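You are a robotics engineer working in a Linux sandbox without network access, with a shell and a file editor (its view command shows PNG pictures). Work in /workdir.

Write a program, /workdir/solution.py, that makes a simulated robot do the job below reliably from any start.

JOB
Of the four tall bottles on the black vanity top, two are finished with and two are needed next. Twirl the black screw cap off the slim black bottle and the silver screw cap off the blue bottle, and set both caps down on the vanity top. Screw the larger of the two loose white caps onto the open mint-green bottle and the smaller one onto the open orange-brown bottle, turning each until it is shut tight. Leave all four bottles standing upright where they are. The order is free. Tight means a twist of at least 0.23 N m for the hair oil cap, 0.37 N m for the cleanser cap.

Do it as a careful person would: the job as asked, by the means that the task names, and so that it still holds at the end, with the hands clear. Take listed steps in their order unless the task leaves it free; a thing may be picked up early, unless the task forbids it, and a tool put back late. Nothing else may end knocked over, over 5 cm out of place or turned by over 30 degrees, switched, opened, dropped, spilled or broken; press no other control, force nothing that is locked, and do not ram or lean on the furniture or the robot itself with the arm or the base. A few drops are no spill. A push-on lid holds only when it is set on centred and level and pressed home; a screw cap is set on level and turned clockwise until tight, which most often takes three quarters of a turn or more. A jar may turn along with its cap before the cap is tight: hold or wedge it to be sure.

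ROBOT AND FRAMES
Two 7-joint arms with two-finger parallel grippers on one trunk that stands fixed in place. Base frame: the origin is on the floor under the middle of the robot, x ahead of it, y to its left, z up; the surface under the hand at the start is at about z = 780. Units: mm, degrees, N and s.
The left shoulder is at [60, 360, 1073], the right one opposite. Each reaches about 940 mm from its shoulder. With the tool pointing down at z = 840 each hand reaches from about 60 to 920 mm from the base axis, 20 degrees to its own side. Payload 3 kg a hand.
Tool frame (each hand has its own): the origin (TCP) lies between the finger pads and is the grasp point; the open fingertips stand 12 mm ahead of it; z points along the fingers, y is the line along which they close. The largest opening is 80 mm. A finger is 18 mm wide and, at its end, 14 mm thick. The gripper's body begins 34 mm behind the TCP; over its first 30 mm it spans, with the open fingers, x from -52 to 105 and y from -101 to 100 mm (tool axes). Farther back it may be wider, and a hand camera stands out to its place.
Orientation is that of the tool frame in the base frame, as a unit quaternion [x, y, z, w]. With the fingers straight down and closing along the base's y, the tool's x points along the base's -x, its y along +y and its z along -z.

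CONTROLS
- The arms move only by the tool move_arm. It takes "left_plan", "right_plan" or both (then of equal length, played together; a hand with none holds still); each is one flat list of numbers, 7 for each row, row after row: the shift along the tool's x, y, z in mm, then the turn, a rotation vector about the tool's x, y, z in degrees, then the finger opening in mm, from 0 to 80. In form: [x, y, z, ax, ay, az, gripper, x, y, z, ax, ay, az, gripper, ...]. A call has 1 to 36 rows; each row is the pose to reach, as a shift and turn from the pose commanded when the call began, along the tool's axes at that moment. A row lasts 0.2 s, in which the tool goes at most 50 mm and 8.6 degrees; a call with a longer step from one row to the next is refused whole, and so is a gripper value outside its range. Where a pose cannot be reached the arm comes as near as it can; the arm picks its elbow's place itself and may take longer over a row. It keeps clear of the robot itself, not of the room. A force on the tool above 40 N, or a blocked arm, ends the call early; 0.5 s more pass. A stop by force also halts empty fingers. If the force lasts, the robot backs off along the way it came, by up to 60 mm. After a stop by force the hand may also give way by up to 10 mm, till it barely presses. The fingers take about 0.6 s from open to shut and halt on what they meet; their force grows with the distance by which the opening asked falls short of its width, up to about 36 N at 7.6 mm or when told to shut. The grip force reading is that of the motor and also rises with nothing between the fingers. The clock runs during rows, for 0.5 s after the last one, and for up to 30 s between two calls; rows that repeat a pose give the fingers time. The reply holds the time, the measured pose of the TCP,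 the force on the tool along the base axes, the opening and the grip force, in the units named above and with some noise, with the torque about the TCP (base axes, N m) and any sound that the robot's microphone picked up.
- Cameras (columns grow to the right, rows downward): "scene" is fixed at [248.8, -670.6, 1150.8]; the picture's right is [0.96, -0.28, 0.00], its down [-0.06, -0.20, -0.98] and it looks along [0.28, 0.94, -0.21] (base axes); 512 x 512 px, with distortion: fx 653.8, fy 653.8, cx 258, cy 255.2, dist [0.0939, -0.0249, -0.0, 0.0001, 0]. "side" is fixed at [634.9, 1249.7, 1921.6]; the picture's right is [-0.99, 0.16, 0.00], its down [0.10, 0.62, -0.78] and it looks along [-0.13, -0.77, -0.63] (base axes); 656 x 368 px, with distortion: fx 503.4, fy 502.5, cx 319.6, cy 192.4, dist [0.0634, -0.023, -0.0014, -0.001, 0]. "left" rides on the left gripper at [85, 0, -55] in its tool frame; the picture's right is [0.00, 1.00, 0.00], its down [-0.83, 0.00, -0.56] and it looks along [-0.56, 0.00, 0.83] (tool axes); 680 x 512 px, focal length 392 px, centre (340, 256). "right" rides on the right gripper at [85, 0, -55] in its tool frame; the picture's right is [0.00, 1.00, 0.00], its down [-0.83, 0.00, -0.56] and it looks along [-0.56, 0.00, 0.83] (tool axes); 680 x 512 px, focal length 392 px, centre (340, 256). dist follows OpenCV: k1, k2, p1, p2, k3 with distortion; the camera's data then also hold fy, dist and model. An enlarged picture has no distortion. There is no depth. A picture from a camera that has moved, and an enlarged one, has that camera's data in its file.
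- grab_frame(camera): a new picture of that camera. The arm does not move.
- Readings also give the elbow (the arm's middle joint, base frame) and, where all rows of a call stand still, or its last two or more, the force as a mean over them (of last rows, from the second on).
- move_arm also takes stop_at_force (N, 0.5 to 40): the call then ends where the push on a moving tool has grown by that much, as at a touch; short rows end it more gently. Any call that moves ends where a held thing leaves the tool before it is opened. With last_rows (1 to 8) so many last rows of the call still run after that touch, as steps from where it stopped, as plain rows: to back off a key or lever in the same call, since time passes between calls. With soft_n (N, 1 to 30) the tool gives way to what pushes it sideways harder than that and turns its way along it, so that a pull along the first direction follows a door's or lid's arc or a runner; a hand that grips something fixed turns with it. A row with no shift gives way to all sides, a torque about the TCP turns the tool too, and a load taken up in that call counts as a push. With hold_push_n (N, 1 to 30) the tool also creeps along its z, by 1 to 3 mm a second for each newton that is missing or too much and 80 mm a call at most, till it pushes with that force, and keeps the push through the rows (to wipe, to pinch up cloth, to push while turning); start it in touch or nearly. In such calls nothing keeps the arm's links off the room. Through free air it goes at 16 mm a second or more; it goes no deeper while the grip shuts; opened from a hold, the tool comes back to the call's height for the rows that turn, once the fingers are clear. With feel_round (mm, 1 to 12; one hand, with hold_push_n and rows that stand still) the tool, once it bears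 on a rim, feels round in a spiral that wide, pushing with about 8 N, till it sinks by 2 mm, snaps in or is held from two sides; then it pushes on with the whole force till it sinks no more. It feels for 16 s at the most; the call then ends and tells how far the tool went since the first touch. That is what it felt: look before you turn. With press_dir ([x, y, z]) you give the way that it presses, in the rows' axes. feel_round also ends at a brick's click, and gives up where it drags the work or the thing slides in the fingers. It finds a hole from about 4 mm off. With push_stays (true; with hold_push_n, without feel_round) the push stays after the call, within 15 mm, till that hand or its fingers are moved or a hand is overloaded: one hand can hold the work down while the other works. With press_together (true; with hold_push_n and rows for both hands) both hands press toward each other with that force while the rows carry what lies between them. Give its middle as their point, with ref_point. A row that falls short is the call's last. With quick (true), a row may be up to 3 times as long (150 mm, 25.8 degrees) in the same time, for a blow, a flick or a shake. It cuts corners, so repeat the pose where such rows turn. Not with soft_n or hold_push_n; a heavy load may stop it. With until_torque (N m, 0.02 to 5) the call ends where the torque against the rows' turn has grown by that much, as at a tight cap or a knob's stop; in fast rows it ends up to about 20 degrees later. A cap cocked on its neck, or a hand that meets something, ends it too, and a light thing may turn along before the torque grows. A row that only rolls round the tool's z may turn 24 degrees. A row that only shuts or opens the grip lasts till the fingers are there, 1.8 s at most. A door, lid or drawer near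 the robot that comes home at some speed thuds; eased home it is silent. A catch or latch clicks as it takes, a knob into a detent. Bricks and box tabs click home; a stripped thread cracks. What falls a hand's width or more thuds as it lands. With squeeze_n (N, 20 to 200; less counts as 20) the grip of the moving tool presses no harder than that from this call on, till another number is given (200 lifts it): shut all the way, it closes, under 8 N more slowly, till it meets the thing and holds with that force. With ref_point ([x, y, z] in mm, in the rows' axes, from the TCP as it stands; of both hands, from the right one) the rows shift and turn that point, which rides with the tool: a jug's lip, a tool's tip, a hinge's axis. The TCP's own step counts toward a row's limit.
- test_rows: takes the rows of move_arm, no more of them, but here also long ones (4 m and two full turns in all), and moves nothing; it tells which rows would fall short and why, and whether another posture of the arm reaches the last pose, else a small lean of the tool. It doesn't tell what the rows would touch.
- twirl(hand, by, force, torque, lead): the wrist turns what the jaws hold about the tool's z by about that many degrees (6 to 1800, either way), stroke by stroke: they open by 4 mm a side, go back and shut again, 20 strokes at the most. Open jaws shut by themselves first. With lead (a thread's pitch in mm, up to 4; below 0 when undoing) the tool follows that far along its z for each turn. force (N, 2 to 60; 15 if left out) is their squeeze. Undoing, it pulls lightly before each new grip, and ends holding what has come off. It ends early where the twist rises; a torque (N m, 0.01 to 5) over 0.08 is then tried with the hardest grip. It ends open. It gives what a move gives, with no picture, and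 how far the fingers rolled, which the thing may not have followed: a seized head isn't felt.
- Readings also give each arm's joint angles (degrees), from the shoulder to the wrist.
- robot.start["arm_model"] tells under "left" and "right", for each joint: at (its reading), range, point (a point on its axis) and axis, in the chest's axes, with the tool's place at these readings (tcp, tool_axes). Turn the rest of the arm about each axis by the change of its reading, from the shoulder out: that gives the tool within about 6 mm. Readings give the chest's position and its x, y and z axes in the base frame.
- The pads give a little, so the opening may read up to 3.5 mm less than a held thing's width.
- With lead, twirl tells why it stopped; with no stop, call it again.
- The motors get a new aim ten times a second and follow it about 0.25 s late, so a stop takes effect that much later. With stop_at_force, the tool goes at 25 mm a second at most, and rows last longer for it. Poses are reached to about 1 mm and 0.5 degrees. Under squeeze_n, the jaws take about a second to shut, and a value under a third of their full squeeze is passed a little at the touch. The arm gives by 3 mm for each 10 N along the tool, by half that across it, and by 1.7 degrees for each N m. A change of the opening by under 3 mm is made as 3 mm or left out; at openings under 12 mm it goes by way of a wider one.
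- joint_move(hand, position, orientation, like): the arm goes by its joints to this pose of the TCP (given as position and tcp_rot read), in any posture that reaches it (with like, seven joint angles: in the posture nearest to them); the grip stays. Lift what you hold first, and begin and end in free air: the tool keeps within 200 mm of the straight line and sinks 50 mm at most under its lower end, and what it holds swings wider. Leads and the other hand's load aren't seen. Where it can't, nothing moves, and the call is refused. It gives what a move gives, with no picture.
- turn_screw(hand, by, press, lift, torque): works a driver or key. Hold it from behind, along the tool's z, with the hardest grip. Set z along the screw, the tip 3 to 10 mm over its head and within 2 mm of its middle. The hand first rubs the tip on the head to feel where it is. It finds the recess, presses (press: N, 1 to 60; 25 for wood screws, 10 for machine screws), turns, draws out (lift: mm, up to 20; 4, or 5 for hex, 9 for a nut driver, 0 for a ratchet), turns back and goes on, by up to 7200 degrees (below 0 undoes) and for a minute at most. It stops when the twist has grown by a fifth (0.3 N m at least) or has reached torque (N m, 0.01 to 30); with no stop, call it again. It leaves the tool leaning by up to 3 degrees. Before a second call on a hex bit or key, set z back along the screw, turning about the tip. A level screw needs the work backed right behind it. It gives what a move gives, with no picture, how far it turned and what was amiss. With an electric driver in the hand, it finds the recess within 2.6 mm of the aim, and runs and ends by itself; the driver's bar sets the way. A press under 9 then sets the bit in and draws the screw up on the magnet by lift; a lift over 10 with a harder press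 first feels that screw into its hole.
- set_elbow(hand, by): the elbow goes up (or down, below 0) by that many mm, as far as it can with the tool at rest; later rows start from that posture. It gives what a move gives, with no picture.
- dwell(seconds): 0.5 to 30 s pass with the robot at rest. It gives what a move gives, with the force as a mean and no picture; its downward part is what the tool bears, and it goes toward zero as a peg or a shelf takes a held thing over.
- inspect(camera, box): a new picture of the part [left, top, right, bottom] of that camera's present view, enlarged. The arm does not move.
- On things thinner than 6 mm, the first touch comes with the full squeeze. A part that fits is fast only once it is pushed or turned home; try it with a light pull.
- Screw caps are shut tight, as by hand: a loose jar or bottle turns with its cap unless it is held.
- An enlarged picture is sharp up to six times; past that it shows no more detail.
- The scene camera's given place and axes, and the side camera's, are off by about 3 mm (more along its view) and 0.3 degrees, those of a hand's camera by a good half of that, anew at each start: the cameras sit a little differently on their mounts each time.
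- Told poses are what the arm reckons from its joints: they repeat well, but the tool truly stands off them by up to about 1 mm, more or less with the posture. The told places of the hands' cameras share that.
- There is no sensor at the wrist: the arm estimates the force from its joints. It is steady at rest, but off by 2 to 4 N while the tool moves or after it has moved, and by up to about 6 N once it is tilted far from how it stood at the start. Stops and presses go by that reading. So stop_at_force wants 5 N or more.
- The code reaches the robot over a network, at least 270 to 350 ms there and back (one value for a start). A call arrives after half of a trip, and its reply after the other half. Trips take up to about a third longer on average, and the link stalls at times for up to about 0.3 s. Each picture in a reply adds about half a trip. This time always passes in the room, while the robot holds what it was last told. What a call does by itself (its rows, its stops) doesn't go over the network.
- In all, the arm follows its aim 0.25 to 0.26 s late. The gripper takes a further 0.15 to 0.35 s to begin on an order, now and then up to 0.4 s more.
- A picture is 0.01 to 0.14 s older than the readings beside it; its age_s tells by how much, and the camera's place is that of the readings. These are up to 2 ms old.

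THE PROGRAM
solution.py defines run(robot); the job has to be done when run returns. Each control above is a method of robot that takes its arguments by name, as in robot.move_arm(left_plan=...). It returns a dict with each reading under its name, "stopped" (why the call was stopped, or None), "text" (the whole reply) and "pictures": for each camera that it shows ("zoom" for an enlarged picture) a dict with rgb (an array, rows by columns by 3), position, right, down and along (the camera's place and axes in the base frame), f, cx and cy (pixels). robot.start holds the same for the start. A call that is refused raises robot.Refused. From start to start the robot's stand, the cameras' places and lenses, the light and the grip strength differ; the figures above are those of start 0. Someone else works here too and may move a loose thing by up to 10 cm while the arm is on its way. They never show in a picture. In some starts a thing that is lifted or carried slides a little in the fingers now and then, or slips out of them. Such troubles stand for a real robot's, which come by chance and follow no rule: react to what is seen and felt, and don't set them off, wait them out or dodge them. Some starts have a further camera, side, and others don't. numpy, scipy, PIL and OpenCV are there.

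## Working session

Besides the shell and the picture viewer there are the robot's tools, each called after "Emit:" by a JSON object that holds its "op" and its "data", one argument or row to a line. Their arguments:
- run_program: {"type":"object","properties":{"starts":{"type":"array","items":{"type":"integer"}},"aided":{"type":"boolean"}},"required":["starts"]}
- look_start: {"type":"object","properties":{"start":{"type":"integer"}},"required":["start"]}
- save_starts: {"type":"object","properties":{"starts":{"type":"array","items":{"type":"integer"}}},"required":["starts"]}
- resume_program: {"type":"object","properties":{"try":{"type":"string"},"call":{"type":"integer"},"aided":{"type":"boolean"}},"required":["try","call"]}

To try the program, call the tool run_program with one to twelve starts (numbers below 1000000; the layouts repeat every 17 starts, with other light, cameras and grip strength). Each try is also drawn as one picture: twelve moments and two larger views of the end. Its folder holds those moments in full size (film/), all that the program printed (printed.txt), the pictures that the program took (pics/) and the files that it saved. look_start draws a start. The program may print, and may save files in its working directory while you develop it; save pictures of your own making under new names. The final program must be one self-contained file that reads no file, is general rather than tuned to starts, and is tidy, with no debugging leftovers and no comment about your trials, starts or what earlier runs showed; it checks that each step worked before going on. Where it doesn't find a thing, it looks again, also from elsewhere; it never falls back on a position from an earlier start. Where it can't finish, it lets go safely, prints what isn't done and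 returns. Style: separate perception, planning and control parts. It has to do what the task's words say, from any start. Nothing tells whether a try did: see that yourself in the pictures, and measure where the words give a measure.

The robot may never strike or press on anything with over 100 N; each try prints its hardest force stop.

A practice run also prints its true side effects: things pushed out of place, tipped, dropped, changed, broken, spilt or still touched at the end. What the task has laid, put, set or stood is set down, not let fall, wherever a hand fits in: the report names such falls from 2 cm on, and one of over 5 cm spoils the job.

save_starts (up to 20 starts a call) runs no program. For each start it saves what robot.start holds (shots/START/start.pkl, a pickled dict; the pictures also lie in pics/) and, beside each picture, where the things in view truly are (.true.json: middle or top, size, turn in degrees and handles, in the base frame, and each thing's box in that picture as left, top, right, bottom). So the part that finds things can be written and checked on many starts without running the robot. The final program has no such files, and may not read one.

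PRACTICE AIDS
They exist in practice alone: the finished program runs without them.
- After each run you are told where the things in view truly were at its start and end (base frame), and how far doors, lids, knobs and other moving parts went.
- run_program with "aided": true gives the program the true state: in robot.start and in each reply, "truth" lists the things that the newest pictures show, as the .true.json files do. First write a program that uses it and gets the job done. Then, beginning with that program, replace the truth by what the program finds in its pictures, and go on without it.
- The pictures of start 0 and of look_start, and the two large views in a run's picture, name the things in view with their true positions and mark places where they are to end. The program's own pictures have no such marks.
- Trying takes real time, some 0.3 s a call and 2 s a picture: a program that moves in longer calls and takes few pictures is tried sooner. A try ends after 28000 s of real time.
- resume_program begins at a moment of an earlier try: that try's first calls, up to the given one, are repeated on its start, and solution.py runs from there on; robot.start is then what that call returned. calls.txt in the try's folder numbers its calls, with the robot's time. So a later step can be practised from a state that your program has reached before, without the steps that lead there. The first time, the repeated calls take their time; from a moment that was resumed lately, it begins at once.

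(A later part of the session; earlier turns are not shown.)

```bash
cd /workdir && cut -c1-230 runs/030_start542513/calls.txt | head -320
```

```text
1 1.1 s move_arm
2 3.1 s move_arm
3 3.4 s grab_frame
4 3.8 s grab_frame
5 8.7 s move_arm
6 10.5 s move_arm
7 10.8 s grab_frame
8 12.5 s move_arm
9 12.8 s grab_frame
10 14.5 s move_arm
11 14.9 s grab_frame
12 18.4 s move_arm
13 18.7 s grab_frame
14 22.1 s move_arm
15 22.4 s grab_frame
16 25.8 s move_arm
17 28.9 s move_arm
18 32.1 s move_arm
19 35.1 s move_arm
20 35.4 s grab_frame
21 37.1 s move_arm
22 37.4 s grab_frame
23 39.2 s move_arm
24 39.5 s grab_frame
25 42.8 s move_arm
26 43.1 s grab_frame
27 46.4 s move_arm
28 46.7 s grab_frame
29 50.3 s move_arm
30 53.5 s move_arm
31 56.6 s move_arm
32 57.6 s move_arm
33 60.6 s move_arm
34 63.6 s move_arm
35 64.6 s move_arm
36 67.6 s move_arm
37 67.9 s grab_frame
38 69.5 s move_arm
39 69.8 s grab_frame
40 71.5 s move_arm
41 71.8 s grab_frame
42 75.3 s move_arm
43 77.3 s move_arm
44 78.9 s move_arm
45 81.1 s move_arm
46 82.8 s move_arm
47 84.9 s move_arm
48 86.8 s move_arm
49 87.1 s grab_frame
50 89.8 s move_arm
51 90.1 s grab_frame
52 91.9 s move_arm
53 92.2 s grab_frame
54 93.8 s move_arm
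55 94.1 s grab_frame
56 96.5 s move_arm
57 98.3 s move_arm
58 98.6 s grab_frame
59 102.8 s move_arm
60 103.1 s grab_frame
61 105.0 s move_arm
62 106.0 s move_arm
63 108.8 s move_arm
64 138.2 s twirl
65 139.4 s move_arm
66 143.8 s move_arm
67 145.4 s move_arm
68 147.4 s move_arm
69 149.0 s move_arm
70 150.6 s move_arm
71 152.2 s move_arm
72 153.8 s move_arm
73 155.4 s move_arm
74 157.0 s move_arm
75 158.6 s move_arm
76 160.2 s move_arm
77 161.8 s move_arm
78 163.4 s move_arm
79 165.0 s move_arm
80 166.6 s move_arm
81 168.2 s move_arm
82 169.8 s move_arm
83 171.4 s move_arm
84 173.0 s move_arm
85 174.6 s move_arm
86 176.2 s move_arm
87 177.8 s move_arm
88 179.6 s move_arm
89 181.2 s move_arm
90 182.8 s move_arm
91 184.2 s move_arm
92 185.8 s move_arm
93 186.8 s move_arm
94 188.8 s move_arm
95 190.4 s move_arm
96 192.4 s move_arm
97 193.9 s move_arm
98 195.6 s move_arm
99 197.1 s move_arm
100 198.8 s move_arm
101 200.3 s move_arm
102 201.9 s move_arm
103 203.5 s move_arm
104 205.1 s move_arm
105 206.7 s move_arm
106 208.3 s move_arm
107 209.9 s move_arm
108 211.5 s move_arm
109 213.1 s move_arm
110 214.7 s move_arm
111 216.3 s move_arm
112 217.9 s move_arm
113 219.5 s move_arm
114 221.1 s move_arm
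115 222.7 s move_arm
116 224.1 s move_arm
117 225.7 s move_arm
118 226.7 s move_arm
119 228.5 s move_arm
120 230.1 s move_arm
121 232.1 s move_arm
122 233.7 s move_arm
123 235.2 s move_arm
124 236.8 s move_arm
125 238.4 s move_arm
126 240.0 s move_arm
127 241.6 s move_arm
128 243.2 s move_arm
129 244.8 s move_arm
130 246.4 s move_arm
131 248.0 s move_arm
132 249.4 s move_arm
133 251.0 s move_arm
134 253.2 s move_arm
135 254.6 s move_arm
136 254.9 s grab_frame
137 259.0 s move_arm
138 259.3 s grab_frame
139 260.6 s move_arm
140 262.4 s move_arm
141 264.0 s move_arm
142 266.1 s move_arm
143 267.6 s move_arm
144 269.4 s move_arm
145 271.4 s move_arm
146 273.4 s move_arm
147 273.7 s grab_frame
148 275.5 s move_arm
149 275.8 s grab_frame
150 277.4 s move_arm
151 277.8 s grab_frame
152 281.2 s move_arm
153 283.4 s move_arm
154 285.0 s move_arm
155 287.4 s move_arm
156 289.0 s move_arm
157 291.6 s move_arm
158 293.8 s move_arm
159 294.0 s grab_frame
160 296.7 s move_arm
161 297.0 s grab_frame
162 298.8 s move_arm
163 299.1 s grab_frame
164 300.7 s move_arm
165 301.0 s grab_frame
166 303.4 s move_arm
167 305.0 s move_arm
168 305.3 s grab_frame
169 309.7 s move_arm
170 310.0 s grab_frame
171 311.8 s move_arm
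172 312.8 s move_arm
173 315.3 s move_arm
174 342.9 s twirl
175 344.3 s move_arm
176 347.9 s move_arm
177 349.5 s move_arm
178 351.5 s move_arm
179 353.1 s move_arm
180 354.6 s move_arm
181 356.2 s move_arm
182 357.9 s move_arm
183 359.4 s move_arm
184 361.0 s move_arm
185 362.6 s move_arm
186 364.2 s move_arm
187 365.8 s move_arm
188 367.4 s move_arm
189 369.0 s move_arm
190 370.6 s move_arm
191 372.2 s move_arm
192 373.8 s move_arm
193 375.4 s move_arm
194 377.0 s move_arm
195 378.6 s move_arm
196 380.2 s move_arm
197 381.8 s move_arm
198 383.2 s move_arm
199 384.8 s move_arm
200 387.0 s move_arm
201 388.8 s move_arm
202 389.1 s grab_frame
203 393.5 s move_arm
204 393.8 s grab_frame
205 395.4 s move_arm
206 397.2 s move_arm
207 398.8 s move_arm
208 400.8 s move_arm
209 402.4 s move_arm
210 404.6 s move_arm
211 406.8 s move_arm
212 409.2 s move_arm
213 410.2 s move_arm
214 413.2 s move_arm
215 416.2 s move_arm
216 417.2 s move_arm
217 420.2 s move_arm
218 423.2 s move_arm
219 424.6 s move_arm
220 427.1 s move_arm
221 429.9 s move_arm
222 430.2 s grab_frame
223 432.9 s move_arm
224 433.2 s grab_frame
225 435.0 s move_arm
226 435.3 s grab_frame
227 437.0 s move_arm
228 437.3 s grab_frame
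229 439.7 s move_arm
230 441.5 s move_arm
231 441.8 s grab_frame
232 445.9 s move_arm
233 446.2 s grab_frame
234 448.1 s move_arm
235 449.1 s move_arm
236 451.1 s move_arm
237 475.0 s twirl
238 477.6 s move_arm
239 479.0 s move_arm
240 482.0 s move_arm
241 483.8 s move_arm
242 485.8 s move_arm
243 487.4 s move_arm
244 490.0 s move_arm
245 492.8 s move_arm
246 494.4 s move_arm
247 496.6 s move_arm
248 499.4 s move_arm
249 500.8 s move_arm
250 502.4 s move_arm
251 504.6 s move_arm
252 504.9 s grab_frame
253 507.0 s move_arm
254 509.4 s move_arm
255 511.7 s move_arm
256 512.0 s grab_frame
257 514.6 s move_arm
258 514.9 s grab_frame
259 516.8 s move_arm
260 517.1 s grab_frame
261 518.9 s move_arm
262 519.2 s grab_frame
263 521.6 s move_arm
264 523.3 s move_arm
265 523.6 s grab_frame
266 527.9 s move_arm
267 528.2 s grab_frame
268 530.1 s move_arm
269 531.1 s move_arm
270 533.3 s move_arm
271 558.1 s twirl
272 560.7 s move_arm
273 561.9 s move_arm
274 564.7 s move_arm
275 566.5 s move_arm
276 568.5 s move_arm
277 570.2 s move_arm
278 572.5 s move_arm
279 575.0 s move_arm
280 576.6 s move_arm
281 578.8 s move_arm
282 581.9 s move_arm
283 583.3 s move_arm
284 584.9 s move_arm
285 587.0 s move_arm
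286 587.3 s grab_frame
287 589.8 s move_arm
288 590.8 s move_arm
289 593.8 s move_arm
290 596.8 s move_arm
291 598.8 s move_arm
292 600.8 s move_arm
293 601.1 s grab_frame
294 601.5 s grab_frame
295 604.1 s move_arm
296 606.4 s move_arm
```

```bash
cd /workdir && sed -n 640,1256p solution.py
```

```text
    raise Setback(f"there is no room to take the {cap.name}")


def plan_set_down(scene, held, outward, to_hold):
    """The TCP's place and axes that stand a held cap near its bottle, if possible out of the way to those still to hold."""
    bottle, cap, lean = held.bottle, held.cap, held.lean
    points = obstacles(scene, cap)
    _, own = scene.in_row_axes(scene.feet[bottle])

    def blocked_lanes(spot):
        return sum(lane_clearance(scene, other, scene.facing, column(spot, cap.radius, cap.height)) < 6 for other in to_hold)

    spots = [scene.front_spot(own + shift) for shift in sorted(range(-300, 301, 10), key=abs) if abs(own + shift) < 260]
    for spot in sorted(spots, key=blocked_lanes):
        if clearance(at_height(spot, TOP_Z + 14), from_above(scene.facing), 70, points) < 8:
            continue
        for yaw in free_yaws(scene, outward):
            axes = from_above(yaw, lean)
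            upness = abs((axes @ tilted(held.tilt))[2])
            rise = upness * cap.height / 2 + np.sqrt(max(1 - upness ** 2, 0)) * cap.radius
            place = at_height(spot, TOP_Z + rise) - axes @ held.middle
            if clearance(place, axes, pick_opening(cap), points) > 8:
                return place, axes
    raise Setback(f"there is no room to set down the {cap.name}")


# ----------------------------------------------------------------- control

WRIST_MIDDLE = -45.0  # the middle of the last joint's range
TRAVEL_Z = 1005.0  # a hand pointing down, and a cap in it, pass over the bottles at this height
STAND_BY = (520.0, 320.0, 1130.0)  # the left hand's; the right one's is its mirror image
STAND_OFF = 320.0  # a waiting hand keeps this far to the side of the working one


def turn_matrix(rotation_vector):
    return Rotation.from_rotvec(rotation_vector, degrees=True).as_matrix()


def turn_vector(matrix):
    return Rotation.from_matrix(matrix).as_rotvec(degrees=True)


class Arm:
    """One arm, with its gripper and its camera."""

    def __init__(self, robot, side, readings):
        self.robot, self.side, self.readings = robot, side, readings
        self.outward = 1 if side == "left" else -1
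        self.mount = np.zeros(6)
        self.width = 80.0
        self.level = False

    def reading(self, name):
        return np.array(self.readings[f"{self.side}_{name}"], float)

    @property
    def place(self):
        return self.reading("position")

    @property
    def axes(self):
        return Rotation.from_quat(self.reading("tcp_rot")).as_matrix()

    @property
    def opening(self):
        return float(self.reading("opening"))

    def grips(self, radius):
        """Whether the shut jaws rest on a thing of this radius."""
        return self.width == 0 and -4.5 < self.opening - 2 * radius < 2

    def call(self, control, **arguments):
        try:
            reply = getattr(self.robot, control)(**arguments)
        except self.robot.Refused as refusal:
            raise Setback(f"{control} was refused: {refusal}") from refusal
        self.readings.update({name: value for name, value in reply.items() if name.startswith(HANDS)})
        return reply

    def look(self):
        picture = self.call("grab_frame", camera=self.side)["pictures"][self.side]
        return View(picture, self.place, self.axes, self.opening, self.mount)

    def play(self, rows, **options):
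        """Run rows of shift and turn at the present opening; returns why they were stopped, or None."""
        plan = [float(value) for row in rows for value in (*row, self.width)]
        return self.call("move_arm", **{f"{self.side}_plan": plan}, **options)["stopped"]

    def path(self, place, axes, step):
        """Poses on the straight way to this one; the wrist rolls the way round that its range allows."""
        start, start_axes = self.place, self.axes
        turn = start_axes.T @ axes
        _, _, sine, cosine = Rotation.from_matrix(turn).as_quat()
        roll = np.degrees(2 * np.arctan2(sine, cosine))
        roll += 360 * np.round((self.outward * (self.reading("joint angles")[6] - WRIST_MIDDLE) - roll) / 360)
        swing = turn_vector(turn @ turn_matrix(-roll * UP))
        count = int(max(np.linalg.norm(place - start) / step, np.hypot(np.linalg.norm(swing), roll) / 7.5)) + 1
        return [(start + share * (place - start), start_axes @ turn_matrix(share * swing) @ turn_matrix(share * roll * UP))
                for share in np.arange(1, count + 1) / count]

    def move(self, place, axes=None, step=35.0, **options):
        """Go straight toward a pose; returns why the arm was stopped, or None."""
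        poses = self.path(np.array(place, float), self.axes if axes is None else axes, step)
        for leg in np.array_split(np.arange(len(poses)), (len(poses) + 21) // 22):
            start, start_axes = self.place, self.axes
            rows = [(*((poses[i][0] - start) @ start_axes), *turn_vector(start_axes.T @ poses[i][1])) for i in leg]
            stopped = self.play(rows, **options)
            if stopped:
                return stopped
        return None

    def go(self, place, axes=None, step=35.0):
        """Go straight to a pose, which has to be reached."""
        axes = self.axes if axes is None else axes
        for _ in range(2):
            stopped = self.move(place, axes, step)
            if stopped:
                raise Setback(f"the {self.side} arm was stopped: {stopped}")
            if np.linalg.norm(self.place - place) < 3 and np.linalg.norm(turn_vector(self.axes.T @ axes)) < 2.5:
                return
            if np.linalg.norm(self.reading("ft_force")) > 12:
                break
        raise Setback(f"the {self.side} arm did not reach its pose")

    def feel(self, place, force=6.0):
        """Go slowly to this place, or until something resists; tells whether something did."""
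        return self.move(place, step=3.0, stop_at_force=force) is not None

    def rise(self):
        """Go straight up to the travel height, gently at first."""
        height = TRAVEL_Z + lowest_point(self.axes, 80) - FINGER_REACH
        if self.place[2] < height - 45:
            self.go(self.place + 30 * UP, step=10.0)
        if self.place[2] < height - 5:
            self.go(at_height(self.place, height), step=25.0)

    def open(self, width):
        self.width = float(width)
        self.play([np.zeros(6)])

    def shut(self):
        self.width = 0.0
        self.play([np.zeros(6)] * 4, squeeze_n=200)

    def twirl(self, by, **options):
        reply = self.call("twirl", hand=self.side, by=by, **options)
        self.width = 0.0 if self.reading("grasp_force") > 5 else self.opening
        return reply

    def roll(self, by):
        """Roll by a few degrees and come to rest."""
        self.play([(0, 0, 0, 0, 0, by)] * 4)

    def stand_by(self, level, clear_of=None):
        """Wait high on the arm's own side, fingers level or down, well off the other hand and the place it is bound for."""
        others = [self.readings[f"{hand}_position"] for hand in HANDS if hand != self.side]
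        nearest = max(self.outward * other[1] for other in others + [clear_of] if other is not None)
        aside = np.clip(nearest + STAND_OFF - STAND_BY[1], 0, 220)
        place = (STAND_BY + aside * np.array([0.3 if level or self.level else -0.3, 1, 0])) * (1, self.outward, 1)
        postures = {False: from_above(0), True: from_front(45 * self.outward)}
        if np.linalg.norm(self.place - place) > 20 or level != self.level:
            self.go(place, postures[self.level])
        if level != self.level:
            swung = turn_matrix(self.outward * 90 * unit(np.array([1.0, 0, -1]))) @ from_above(0)
            self.go(place, turn_matrix(self.outward * 22 * UP) @ swung)
            self.level = level
            self.go(place, postures[level])


# --------------------------------------------------------------------- job

ROUNDS, TRIES = 3, 2  # a part that fails its tries is taken up again after the others
LOOKOUTS = ((470, 150, 0), (380, 220, 0), (560, 130, -50), (520, 300, 35))  # the left hand's x, y and yaw
CIRCUIT = ((150, 0, 0), (40, 0, 55), (40, 0, -55), (40, 90, 0), (40, 180, 0))  # rise, turn and step aside
APPROACH = ((150, 130), (100, 0), (45, 0), (0, 0))  # the holding hand's stops: short of the bottle, and above
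SIGHT_GAP = 45.0  # a bottle's top shows past the fingers and a held cap from this far over it
PITCH = 3.0
FREE_TWIST = 0.15  # under this twist a cap is still running down its thread
WIND_ARC = 27.0  # slipping pads bite harder and softer by turns; over this arc they bite their hardest
SPARE_TWIST = 0.15  # a cap is wound up by this much more than it needs, where the grip allows


class Job:
    """The steps of the job. The right hand caps while the left one holds; to uncap they change roles."""

    def __init__(self, robot):
        readings = dict(robot.start)
        self.left, self.right = (Arm(robot, side, readings) for side in HANDS)
        self.top, self.holder = self.right, self.left
        self.scene = Scene()
        self.done = set()
        self.redone = []  # a bottle for each time that its cocked cap was taken off again
        self.missing = []  # what the last survey did not find
        self.calibrated = set()
        self.held = None  # the top hand's grip on the cap that it carries
        self.lane = None  # the holder's yaw while it is near a bottle

    def set_posture(self, arm, level):
        """Turn a hand's fingers level or down, with the other arm out of the way of the swing."""
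        if arm.level != level:
            other = self.left if arm is self.right else self.right
            other.stand_by(other.level)
            arm.stand_by(level)

    # looking

    def survey(self):
        """Find all things with both hands' cameras, from further places as long as one is missing."""
        arms, scene = (self.left, self.right), self.scene
        for arm in arms:
            self.set_posture(arm, level=False)
        found = set()
        for x, y, yaw in LOOKOUTS:
            for arm in sorted(arms, key=lambda a: abs(a.place[1])):
                arm.go((x, arm.outward * y, STAND_BY[2]), from_above(arm.outward * yaw))
            self.missing = scene.read([arm.look() for arm in arms], found)
            if not self.missing:
                return
        scene.forget(self.missing)

    def foot(self, bottle):
        if bottle not in self.scene.feet or self.scene.row_middle is None:
            raise Setback(f"the {bottle.name} is not seen standing in its row")
        return self.scene.feet[bottle]

    def calibrate(self, arm, other):
        """Measure how the arm's camera sits on its mount, by circling the green bottle."""
        foot, views = self.foot(GREEN), []
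        other.stand_by(level=False, clear_of=foot)
        for rise, turn, aside in CIRCUIT:
            axes = from_above(self.scene.facing - arm.outward * turn)
            arm.go(foot + (self.scene.height(GREEN) + rise) * UP + aside * axes[:, 1], axes)
            views.append(arm.look())
        arm.go(at_height(foot, STAND_BY[2]) - 60 * heading(self.scene.facing), from_above(0))
        shape = body_shape(GREEN) + head_shape(GREEN, self.scene.capped[GREEN])
        foot, mount, score = fit_mount(views, shape, foot, 1.5, 0.06)
        if score < SEEN:
            raise Setback(f"the {arm.side} camera could not be calibrated")
        arm.mount, self.scene.feet[GREEN] = mount, foot
        self.calibrated.add(arm)

    def circle(self, bottle, turns):
        """Views of a bottle's top from these yaws."""
        top, scene, views = self.top, self.scene, []
        hang = bottle.cap.height - GRIP_DEPTH if self.held else 0
        for turn in turns:
            top.go(self.foot(bottle) + (scene.height(bottle) + SIGHT_GAP + hang) * UP,
                   from_above(scene.facing - top.outward * turn))
            views.append(top.look())
        return views

    def sight(self, bottle):
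        """The held bottle's foot as the top hand reckons it."""
        scene, held = self.scene, self.held
        cap, foot = bottle.cap, self.foot(bottle)
        views = self.circle(bottle, (30, 150))
        if held:
            self.check_grip()
            held.read(views)
            for view in views:
                view.hide_upright(view.tcp + view.axes @ held.middle - cap.height / 2 * UP, cap.radius + 1, cap.height)
        shape = top_shape(bottle, scene.capped[bottle])
        near, _ = search(views, shape, grid(foot, 2, 2, 2))
        foot, mount, score = fit_mount(views, shape, near, 0.4, 0.02)
        if score < GLIMPSED or gap(foot, self.holder.place) > 6:
            raise Setback(f"the top of the {bottle.name} is not seen over the holding hand")
        return foot

    # holding a bottle

    def hold(self, bottle):
        """Come up to a bottle from the front, looking at every stop, and grip it."""
        holder, scene = self.holder, self.scene
        holder.width = 80.0
        shape = bottle_shape(bottle, scene.capped[bottle])
        yaw = plan_hold(scene, bottle)
        for stop, (back, rise) in enumerate(APPROACH):
            foot = self.foot(bottle)
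            place = at_height(foot, holding_height(bottle) + rise) - back * heading(yaw)
            if stop == 0:
                holder.move(self.round_the_front(place), from_front(yaw / 2 + 22 * holder.outward))
            holder.go(place, from_front(yaw), step=35.0 if stop == 0 else 18.0)
            self.lane = yaw
            seen = locate([holder.look()], shape, foot)
            if seen is None or gap(seen, foot) > 8:
                raise Setback(f"the {bottle.name} is no longer where it was")
            if back:
                scene.feet[bottle] = seen
        holder.shut()
        if not holder.grips(bottle.radius):
            raise Setback(f"the {bottle.name} is not in the grip")
        scene.feet[bottle] = at_height(holder.place, TOP_Z)

    def round_the_front(self, place):
        """A place halfway between this one and the holder's stand-by, short of the top hand."""
        halfway = (place + np.array(STAND_BY) * (1, self.holder.outward, 1)) / 2
        return np.array([max(place[0] + 25, 440), halfway[1], halfway[2]])

    def let_go(self):
        """Open the holding hand and take it away."""
        holder = self.holder
        if self.lane is not None:
            holder.open(80)
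            back, rise = APPROACH[0]
            if holder.place[2] < TOP_Z + rise:
                holder.go(holder.place - APPROACH[1][0] * heading(self.lane), step=18.0)
                holder.go(holder.place - (back - APPROACH[1][0]) * heading(self.lane) + rise * UP)
            holder.move(self.round_the_front(holder.place), from_front(self.lane / 2 + 22 * holder.outward))
            self.lane = None
        holder.stand_by(holder.level)

    # carrying a cap

    def check_grip(self):
        cap = self.held.cap
        if not self.top.grips(cap.radius):
            self.held = None
            raise Setback(f"the {cap.name} is no longer in the grip")

    def reach_for(self, cap):
        """Come down round a loose cap, looking at every stop; tells whether it stayed in its place."""
        top, scene = self.top, self.scene
        place, yaw, lean = plan_pick(scene, cap, top.outward)
        top.rise()
        self.holder.stand_by(self.holder.level, clear_of=place)
        for stop, height in enumerate((TRAVEL_Z + 15, TOP_Z + 140, place[2] + 35)):
            before = scene.middles[cap]
            top.go(at_height(before, height), from_above(yaw, lean))
            if not scene.read_cap([top.look()], cap):
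                raise Setback(f"the {cap.name} is no longer where it was")
            if gap(before, scene.middles[cap]) > 6:
                return False
            if stop:
                scene.middles[cap] = before  # the steepest view measures best
        if top.feel(at_height(scene.middles[cap], place[2]), force=8):
            raise Setback(f"the fingers met something on the way to the {cap.name}")
        return True

    def pick(self, bottle):
        """Take a loose cap and lift it."""
        top, scene, cap = self.top, self.scene, bottle.cap
        if cap not in scene.middles:
            raise Setback(f"the {cap.name} is not seen")
        top.width = pick_opening(cap)
        if not any(self.reach_for(cap) for _ in range(3)):
            raise Setback(f"the {cap.name} does not stay in one place")
        top.shut()
        if not top.grips(cap.radius):
            top.open(pick_opening(cap))
            raise Setback(f"the {cap.name} is not in the grip")
        middle = (scene.middles.pop(cap) - top.place) @ top.axes * (1, 0, 1)
        upright = UP @ top.axes
        self.held = Grip(bottle, middle, np.degrees(np.arctan2(upright[0], -upright[2])))
        top.rise()
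        self.check_grip()

    def set_down(self):
        """Stand the carried cap on the vanity top, and see that it stands there."""
        top, scene, held = self.top, self.scene, self.held
        cap = held.cap
        to_hold = [other for other in scene.feet if other not in self.done and other != held.bottle]
        top.rise()
        place, axes = plan_set_down(scene, held, top.outward, to_hold)
        self.holder.stand_by(self.holder.level, clear_of=place)
        top.go(at_height(place, top.place[2]), axes, step=25.0)
        top.go(place + 25 * UP, step=25.0)
        self.check_grip()
        top.feel(at_height(place, TOP_Z + lowest_point(axes, 80) - 2))
        self.check_grip()
        if top.place[2] > place[2] + 12:
            scene.bumps.append(top.place)
            raise Setback(f"the {cap.name} met something above the vanity top")
        scene.middles[cap] = at_height(top.place + top.axes @ held.middle, TOP_Z + cap.height / 2)
        top.open(pick_opening(cap))
        self.held = None
        top.rise()
        if not scene.read_cap([top.look()], cap):
            raise Setback(f"the {cap.name} is not seen where it was set down")

    # turning a cap

    def wound_back(self, lean=0.0):
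        """The top hand's axes that leave its wrist the longest stroke."""
        return from_above(self.scene.facing - self.top.outward * 150, lean)

    def straddle(self, bottle, foot):
        """Bring the open fingers round the cap on a bottle."""
        top = self.top
        top.width = turning_opening(bottle.cap) + 6
        place = foot + (turning_height(bottle) - TOP_Z) * UP
        for rise in (28, 18):
            top.go(place + rise * UP, self.wound_back())
        if top.feel(place, force=8):
            raise Setback(f"the fingers met something on the way to the {bottle.cap.name}")

    def seat(self, bottle, foot):
        """Lower the carried cap, level, onto the neck until it rests on the thread."""
        top, cap, held = self.top, bottle.cap, self.held
        rim = held.middle - cap.height / 2 * tilted(held.tilt)
        if abs(held.tilt) > 12 or abs(rim[0]) > 6:
            raise Setback(f"the {cap.name} has slid in the fingers")
        axes = self.wound_back(held.tilt)
        on_mouth = foot + bottle.height * UP - axes @ rim
        travel = bottle.height - bottle.cap_rim
        for rise in (20, 9):
            top.go(on_mouth + rise * UP, axes, step=15.0)
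        top.feel(on_mouth - travel * UP)
        touch = max(top.place[2], on_mouth[2])  # a cap that has slid down in the fingers touches early
        if touch - top.place[2] < travel / 4 and top.grips(cap.radius):
            top.play([np.zeros(6)] * 5, hold_push_n=8, feel_round=4)
        self.check_grip()
        if touch - top.place[2] < travel / 4:
            raise Setback(f"the {cap.name} did not go onto the neck")
        self.held = None
        self.scene.capped[bottle] = True
        place = at_height(foot, turning_height(bottle) + PITCH)
        if gap(top.place, foot) > 1.5 or abs(top.place[2] - place[2]) > 2.5 or abs(held.tilt) > 2:
            top.open(turning_opening(cap))
            for rise in (4, 0):
                top.go(place + rise * UP, self.wound_back(), step=5.0)

    def twist_after(self, roll):
        """Roll the top hand, then read the twist between the two hands: the mean of what each of them feels."""
        self.top.roll(roll)
        return float(self.top.reading("wrist_torque")[2] - self.holder.reading("wrist_torque")[2]) / 2

    def wind_up(self, bottle):
        """Turn the cap on in small steps, till it bears ample twist or the pads slip; returns the most it bore."""
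        top = self.top
        top.open(turning_opening(bottle.cap))
        top.go(top.place, self.wound_back())
        zero = self.twist_after(3.0)
        top.shut()
        if not top.grips(bottle.cap.radius):
            raise Setback(f"the {bottle.cap.name} is not in the grip")
        readings, wound = [zero], 0.0
        while len(readings) < 40 and wound < WIND_ARC and max(readings) - zero < bottle.twist + SPARE_TWIST:
            free = max(readings) - zero < FREE_TWIST
            readings.append(self.twist_after(3.0 if free else 1.5))
            wound += 0.0 if free else 1.5
        top.open(turning_opening(bottle.cap))
        zero = (zero + self.twist_after(0.0)) / 2
        return max(readings) - zero

    def tighten(self, bottle, just_set_on):
        """Twirl the cap home, then wind it up until it is measured to be tight."""
        borne = 0.0 if just_set_on else self.wind_up(bottle)
        for _ in range(4):
            if borne > bottle.twist + SPARE_TWIST / 2:
                break
            if borne < FREE_TWIST:
                self.top.twirl(450, force=15, lead=PITCH, torque=bottle.twist + SPARE_TWIST)
            borne = max(borne, self.wind_up(bottle))
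        if borne < bottle.twist:
            raise Setback(f"the {bottle.cap.name} bore a twist of only {borne:.2f} N m")
        print(f"The {bottle.cap.name} bore a twist of {borne:.2f} N m.")

    def leave_cap(self):
        """Lift the opened fingers off a cap that is on its bottle; a pad that clings to it is rolled off."""
        top = self.top
        place = top.place
        for _ in range(4):
            if not top.feel(place + 20 * UP):
                return
            top.move(place)
            top.play([(0, 0, 0, 0, 0, 3.0 * row) for row in range(1, 6)])
        raise Setback("a cap clings to the fingers")

    def check_seated(self, bottle, foot):
        """See that the tight cap is level and home; one that is cocked is taken off again."""
        stands = cap_on_neck(self.circle(bottle, (150, 30)), bottle, foot)
        if stands is None:
            raise Setback(f"the {bottle.cap.name} is not seen on its bottle")
        rise, lean = stands
        if rise > 2.5 or lean > 6:
            if self.redone.count(bottle) < 2:
                self.redone.append(bottle)
                self.straddle(bottle, foot + rise * UP)
                self.unscrew(bottle)
            raise Setback(f"the {bottle.cap.name} did not sit level and home")

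    def unscrew(self, bottle):
        """Twirl the straddled cap off and lift it."""
        top, cap = self.top, bottle.cap
        top.twirl(-1080, force=40, lead=-PITCH, torque=1.0)
        if not top.grips(cap.radius):
            raise Setback(f"the {cap.name} did not come off")
        held = Grip(bottle, np.array([0, 0, cap.height / 2 - GRIP_DEPTH]), 0.0)
        if top.feel(top.place + 25 * UP, force=10) and top.grips(cap.radius):
            raise Setback(f"the {cap.name} still holds on its thread")
        self.held = held
        self.scene.capped[bottle] = False
        top.rise()
        self.check_grip()

    # the four parts of the job

    def take_roles(self, top, holder, bottle):
        for arm, other in ((holder, top), (top, holder)):
            if arm not in self.calibrated:
                self.calibrate(arm, other)
        self.top, self.holder = top, holder
        self.set_posture(top, level=False)
        self.set_posture(holder, level=True)
        holder.stand_by(level=True, clear_of=self.foot(bottle))

    def close_bottle(self, bottle):
        self.take_roles(self.right, self.left, bottle)
        top, scene = self.top, self.scene
        foot = self.foot(bottle)
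        if not scene.capped[bottle]:
            self.pick(bottle)
            if abs(self.held.lean) > 5:
                self.set_down()
                self.pick(bottle)
        top.go(at_height(foot, TRAVEL_Z), from_above(scene.facing), step=25.0)
        if self.held:
            self.check_grip()
        self.hold(bottle)
        foot = self.sight(bottle)
        carried = self.held is not None
        (self.seat if carried else self.straddle)(bottle, foot)
        self.tighten(bottle, just_set_on=carried)
        self.leave_cap()
        self.check_seated(bottle, foot)
        top.rise()
        top.go(top.place, from_above(scene.facing))
        self.let_go()

    def open_bottle(self, bottle):
        self.take_roles(self.left, self.right, bottle)
        top, scene = self.top, self.scene
        if scene.capped[bottle]:
            top.width = pick_opening(bottle.cap)
            top.go(at_height(self.foot(bottle), TRAVEL_Z + 40), from_above(scene.facing))
            self.hold(bottle)
            self.straddle(bottle, self.sight(bottle))
            self.unscrew(bottle)
            top.go(top.place, from_above(scene.facing))
            self.let_go()
        else:
            self.pick(bottle)
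        self.set_down()

    def clear_hands(self):
        """Leave whatever the hands are at, setting a carried cap down."""
        top = self.top
        if self.held and not top.grips(self.held.cap.radius):
            self.held = None
        if not self.held and top.width == 0:
            top.open(top.opening + 10)
        if not self.held and top.place[2] < TRAVEL_Z - 40:
            self.leave_cap()
        if not top.level:
            top.rise()
        if self.lane is not None:
            top.go(top.place, from_above(self.scene.facing))
        if self.holder.level:
            self.let_go()
        if self.held:
            self.set_down()

    def recover(self):
        """Clear the hands and find all things anew."""
        for _ in range(3):
            try:
                self.clear_hands()
                self.survey()
                return
            except Setback as setback:
                print(f"While clearing the hands: {setback}.")

    def attempt(self, bottle):
        """Try one part of the job; after a setback, get ready for another try."""
        try:
            (self.close_bottle if bottle in TO_CLOSE else self.open_bottle)(bottle)
            self.done.add(bottle)
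        except Setback as setback:
            print(f"Looking again: {setback}.")
            self.recover()

    def retire(self):
        """Take both hands away; a cap that found no place is first lowered till it rests on something."""
        top = self.top
        try:
            top.rise()
            self.let_go()
            if self.held:
                top.go(at_height(self.scene.front_spot(0), TRAVEL_Z), from_above(self.scene.facing))
                top.feel(at_height(top.place, TOP_Z + FINGER_REACH))
                top.open(pick_opening(self.held.cap))
                top.rise()
            top.stand_by(top.level)
        except Setback as setback:
            print(f"While taking the hands away: {setback}.")

    def do(self):
        """Do the four parts and see that they hold; returns what is left undone."""
        self.recover()
        for _ in range(ROUNDS):
            for bottle in TO_CLOSE + TO_OPEN:
                for _ in range(TRIES):
                    if bottle not in self.done and not self.held:
                        self.attempt(bottle)
            self.recover()
            self.done = {bottle for bottle in self.done if self.scene.capped[bottle] == (bottle in TO_CLOSE)}
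            if len(self.done) == len(BOTTLES):
                break
        self.retire()
        undone = [f"the {bottle.name} is not shut tight" for bottle in TO_CLOSE if bottle not in self.done]
        undone += [f"the {bottle.cap.name} is not off and set down" for bottle in TO_OPEN if bottle not in self.done]
        return undone + [f"the {thing.name} is not seen standing on the vanity top" for thing in self.missing]


def run(robot):
    undone = Job(robot).do()
    print(f"Not done: {'; '.join(undone)}." if undone else "Done: two bottles uncapped, two shut tight.")
```

View /workdir/runs/030_start542513/film.png

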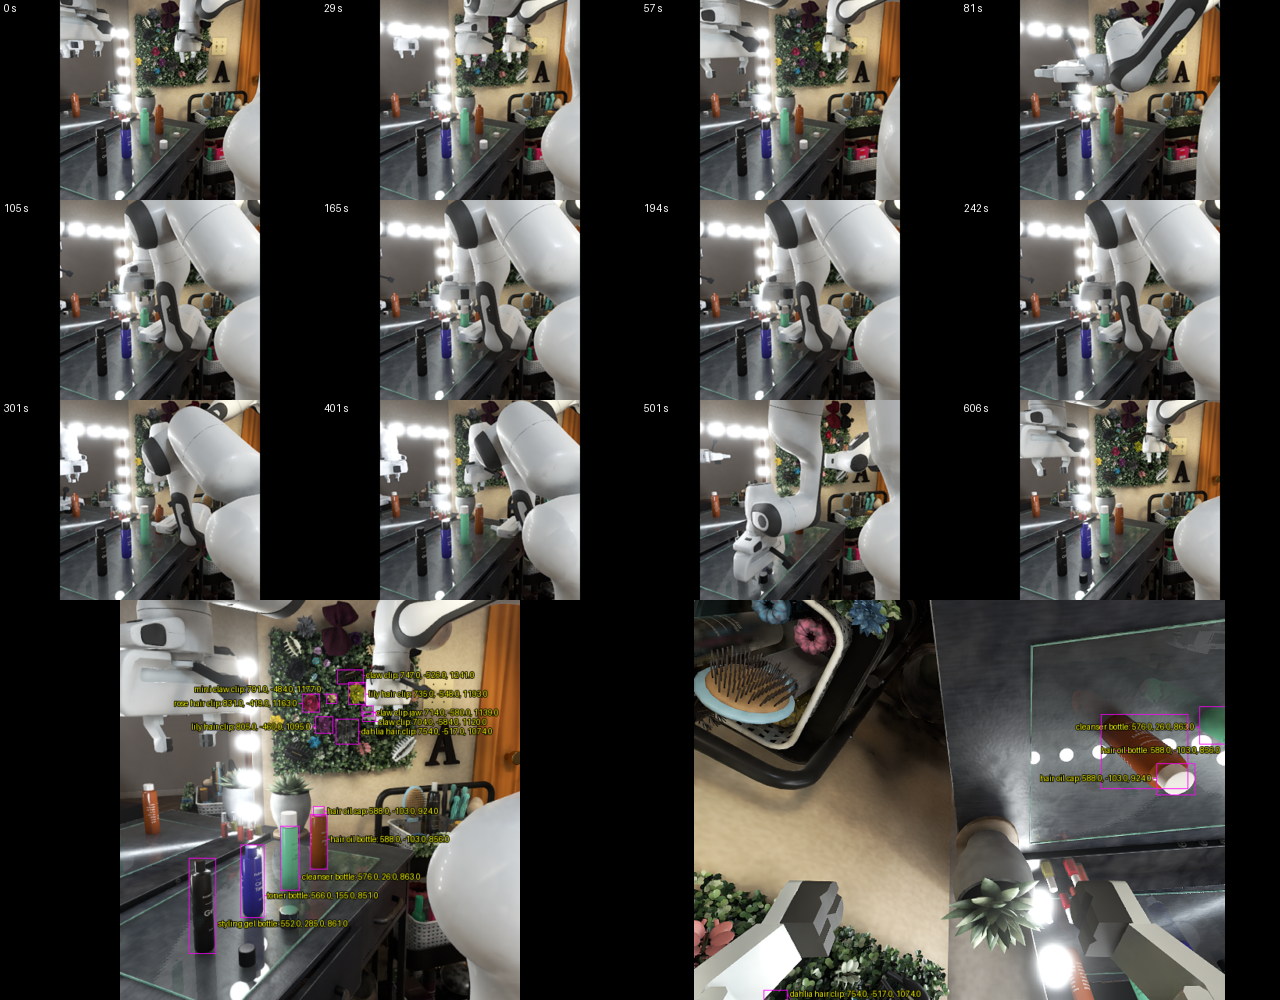

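```bash
cd /workdir/dev && cat build.py && ls && python3 build.py && wc -l ../solution.py
```

```text
import sys,re
src=''.join(open('/workdir/dev/'+f).read() for f in ['p0_head.py','p1_perc.py','p1b_perc.py','p2_plan.py','p3_ctrl.py','p4_job.py'])
if 'final' in sys.argv: src=''.join(l for l in src.splitlines(True) if not l.rstrip().endswith('#D'))
else: src+='\n\n'+open('/workdir/dev/pD.py').read()+''.join('\n'+open('/workdir/dev/'+f).read() for f in sys.argv[1:] if f.endswith('.py'))
compile(src,'solution.py','exec')
open('/workdir/solution.py','w').write(src); print(len(src.splitlines()),'lines')
base.py
build.py
data.py
e1.py
e10.py
e11.py
e2.py
e3.py
e4.py
e5.py
e6.py
e7.py
e8.py
e9.py
ed.py
final_v1.py
k1.py
k2.py
p0_head.py
p1_old.py
p1_perc.py
p1b_perc.py
p2_plan.py
p3_ctrl.py
p4_job.py
pD.py
prof.py
sum.sh
t1.py
t10.py
t2.py
t3.py
t4.py
t5.py
t6.py
t7.py
t8.py
t9.py
tl.py
x1.py
x2.py
x3.py
x4.py
x5.py
x6.py
1311 lines
1311 ../solution.py
```

```bash
cd /workdir && cat runs/030_start431402/printed.txt; sed -n 1,70p runs/030_start431402/calls.txt | tr '\n' ';'; ls runs/030_start431402/pics/*.png | head -30; echo; sed -n 55,110p runs/030_start87067/calls.txt | tr '\n' ';'
```

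```text
Looking again: there is no room to take the large white cap.
The large white cap bore a twist of 0.54 N m.
The small white cap bore a twist of 0.45 N m.
Done: two bottles uncapped, two shut tight.
1 1.5 s move_arm;2 4.0 s move_arm;3 4.4 s grab_frame;4 5.0 s grab_frame;5 10.7 s move_arm;6 14.3 s move_arm;7 14.6 s grab_frame;8 17.2 s move_arm;9 17.5 s grab_frame;10 19.5 s move_arm;11 19.9 s grab_frame;12 23.7 s move_arm;13 24.0 s grab_frame;14 27.6 s move_arm;15 27.9 s grab_frame;16 31.6 s move_arm;17 34.8 s move_arm;18 38.6 s move_arm;19 42.4 s move_arm;20 42.7 s grab_frame;21 44.7 s move_arm;22 45.1 s grab_frame;23 47.6 s move_arm;24 48.0 s grab_frame;25 52.3 s move_arm;26 52.6 s grab_frame;27 56.2 s move_arm;28 56.5 s grab_frame;29 60.0 s move_arm;30 63.3 s move_arm;31 65.7 s move_arm;32 66.8 s move_arm;33 69.9 s move_arm;34 73.0 s move_arm;35 74.3 s move_arm;36 77.3 s move_arm;37 80.4 s move_arm;38 82.4 s move_arm;39 84.5 s move_arm;40 84.8 s grab_frame;41 85.3 s grab_frame;42 88.4 s move_arm;43 90.5 s move_arm;44 93.7 s move_arm;45 96.7 s move_arm;46 99.1 s move_arm;47 99.5 s grab_frame;48 101.1 s move_arm;49 101.5 s grab_frame;50 103.2 s move_arm;51 103.5 s grab_frame;52 107.0 s move_arm;53 109.2 s move_arm;54 110.9 s move_arm;55 113.1 s move_arm;56 114.7 s move_arm;57 117.7 s move_arm;58 120.0 s move_arm;59 120.4 s grab_frame;60 123.1 s move_arm;61 123.4 s grab_frame;62 125.4 s move_arm;63 125.7 s grab_frame;64 127.4 s move_arm;65 127.8 s grab_frame;66 131.0 s move_arm;67 132.9 s move_arm;68 133.2 s grab_frame;69 137.4 s move_arm;70 137.7 s grab_frame;runs/030_start431402/pics/000_left.png
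runs/030_start431402/pics/000_right.png
runs/030_start431402/pics/000_scene.png
runs/030_start431402/pics/000_side.png
runs/030_start431402/pics/003_left.png
runs/030_start431402/pics/004_right.png
runs/030_start431402/pics/009_left.png
runs/030_start431402/pics/012_left.png
runs/030_start431402/pics/014_left.png
runs/030_start431402/pics/017_left.png
runs/030_start431402/pics/019_left.png
runs/030_start431402/pics/026_right.png
runs/030_start431402/pics/029_right.png
runs/030_start431402/pics/031_right.png
runs/030_start431402/pics/034_right.png
runs/030_start431402/pics/036_right.png
runs/030_start431402/pics/052_left.png
runs/030_start431402/pics/053_right.png
runs/030_start431402/pics/062_right.png
runs/030_start431402/pics/064_right.png
runs/030_start431402/pics/066_right.png
runs/030_start431402/pics/077_left.png
runs/030_start431402/pics/079_left.png
runs/030_start431402/pics/081_left.png
runs/030_start431402/pics/084_left.png
runs/030_start431402/pics/087_right.png
runs/030_start431402/pics/090_right.png
runs/030_start431402/pics/116_right.png
runs/030_start431402/pics/119_right.png
runs/030_start431402/pics/129_right.png

55 102.7 s move_arm;56 104.4 s move_arm;57 104.8 s grab_frame;58 109.2 s move_arm;59 109.7 s grab_frame;60 111.6 s move_arm;61 112.7 s move_arm;62 115.7 s move_arm;63 147.7 s twirl;64 149.2 s move_arm;65 152.4 s move_arm;66 154.1 s move_arm;67 156.2 s move_arm;68 157.9 s move_arm;69 159.6 s move_arm;70 161.3 s move_arm;71 163.1 s move_arm;72 164.8 s move_arm;73 166.5 s move_arm;74 168.2 s move_arm;75 169.9 s move_arm;76 171.5 s move_arm;77 173.3 s move_arm;78 174.9 s move_arm;79 176.6 s move_arm;80 178.3 s move_arm;81 180.0 s move_arm;82 181.7 s move_arm;83 183.4 s move_arm;84 185.1 s move_arm;85 186.6 s move_arm;86 188.2 s move_arm;87 190.6 s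 move_arm;88 192.3 s move_arm;89 192.7 s grab_frame;90 196.9 s move_arm;91 197.3 s grab_frame;92 198.8 s move_arm;93 200.6 s move_arm;94 202.3 s move_arm;95 204.4 s move_arm;96 206.3 s move_arm;97 208.6 s move_arm;98 210.9 s move_arm;99 212.9 s move_arm;100 213.3 s grab_frame;101 215.1 s move_arm;102 215.5 s grab_frame;103 217.3 s move_arm;104 217.7 s grab_frame;105 221.2 s move_arm;106 223.3 s move_arm;107 225.0 s move_arm;108 227.5 s move_arm;109 229.2 s move_arm;110 231.9 s move_arm;
```

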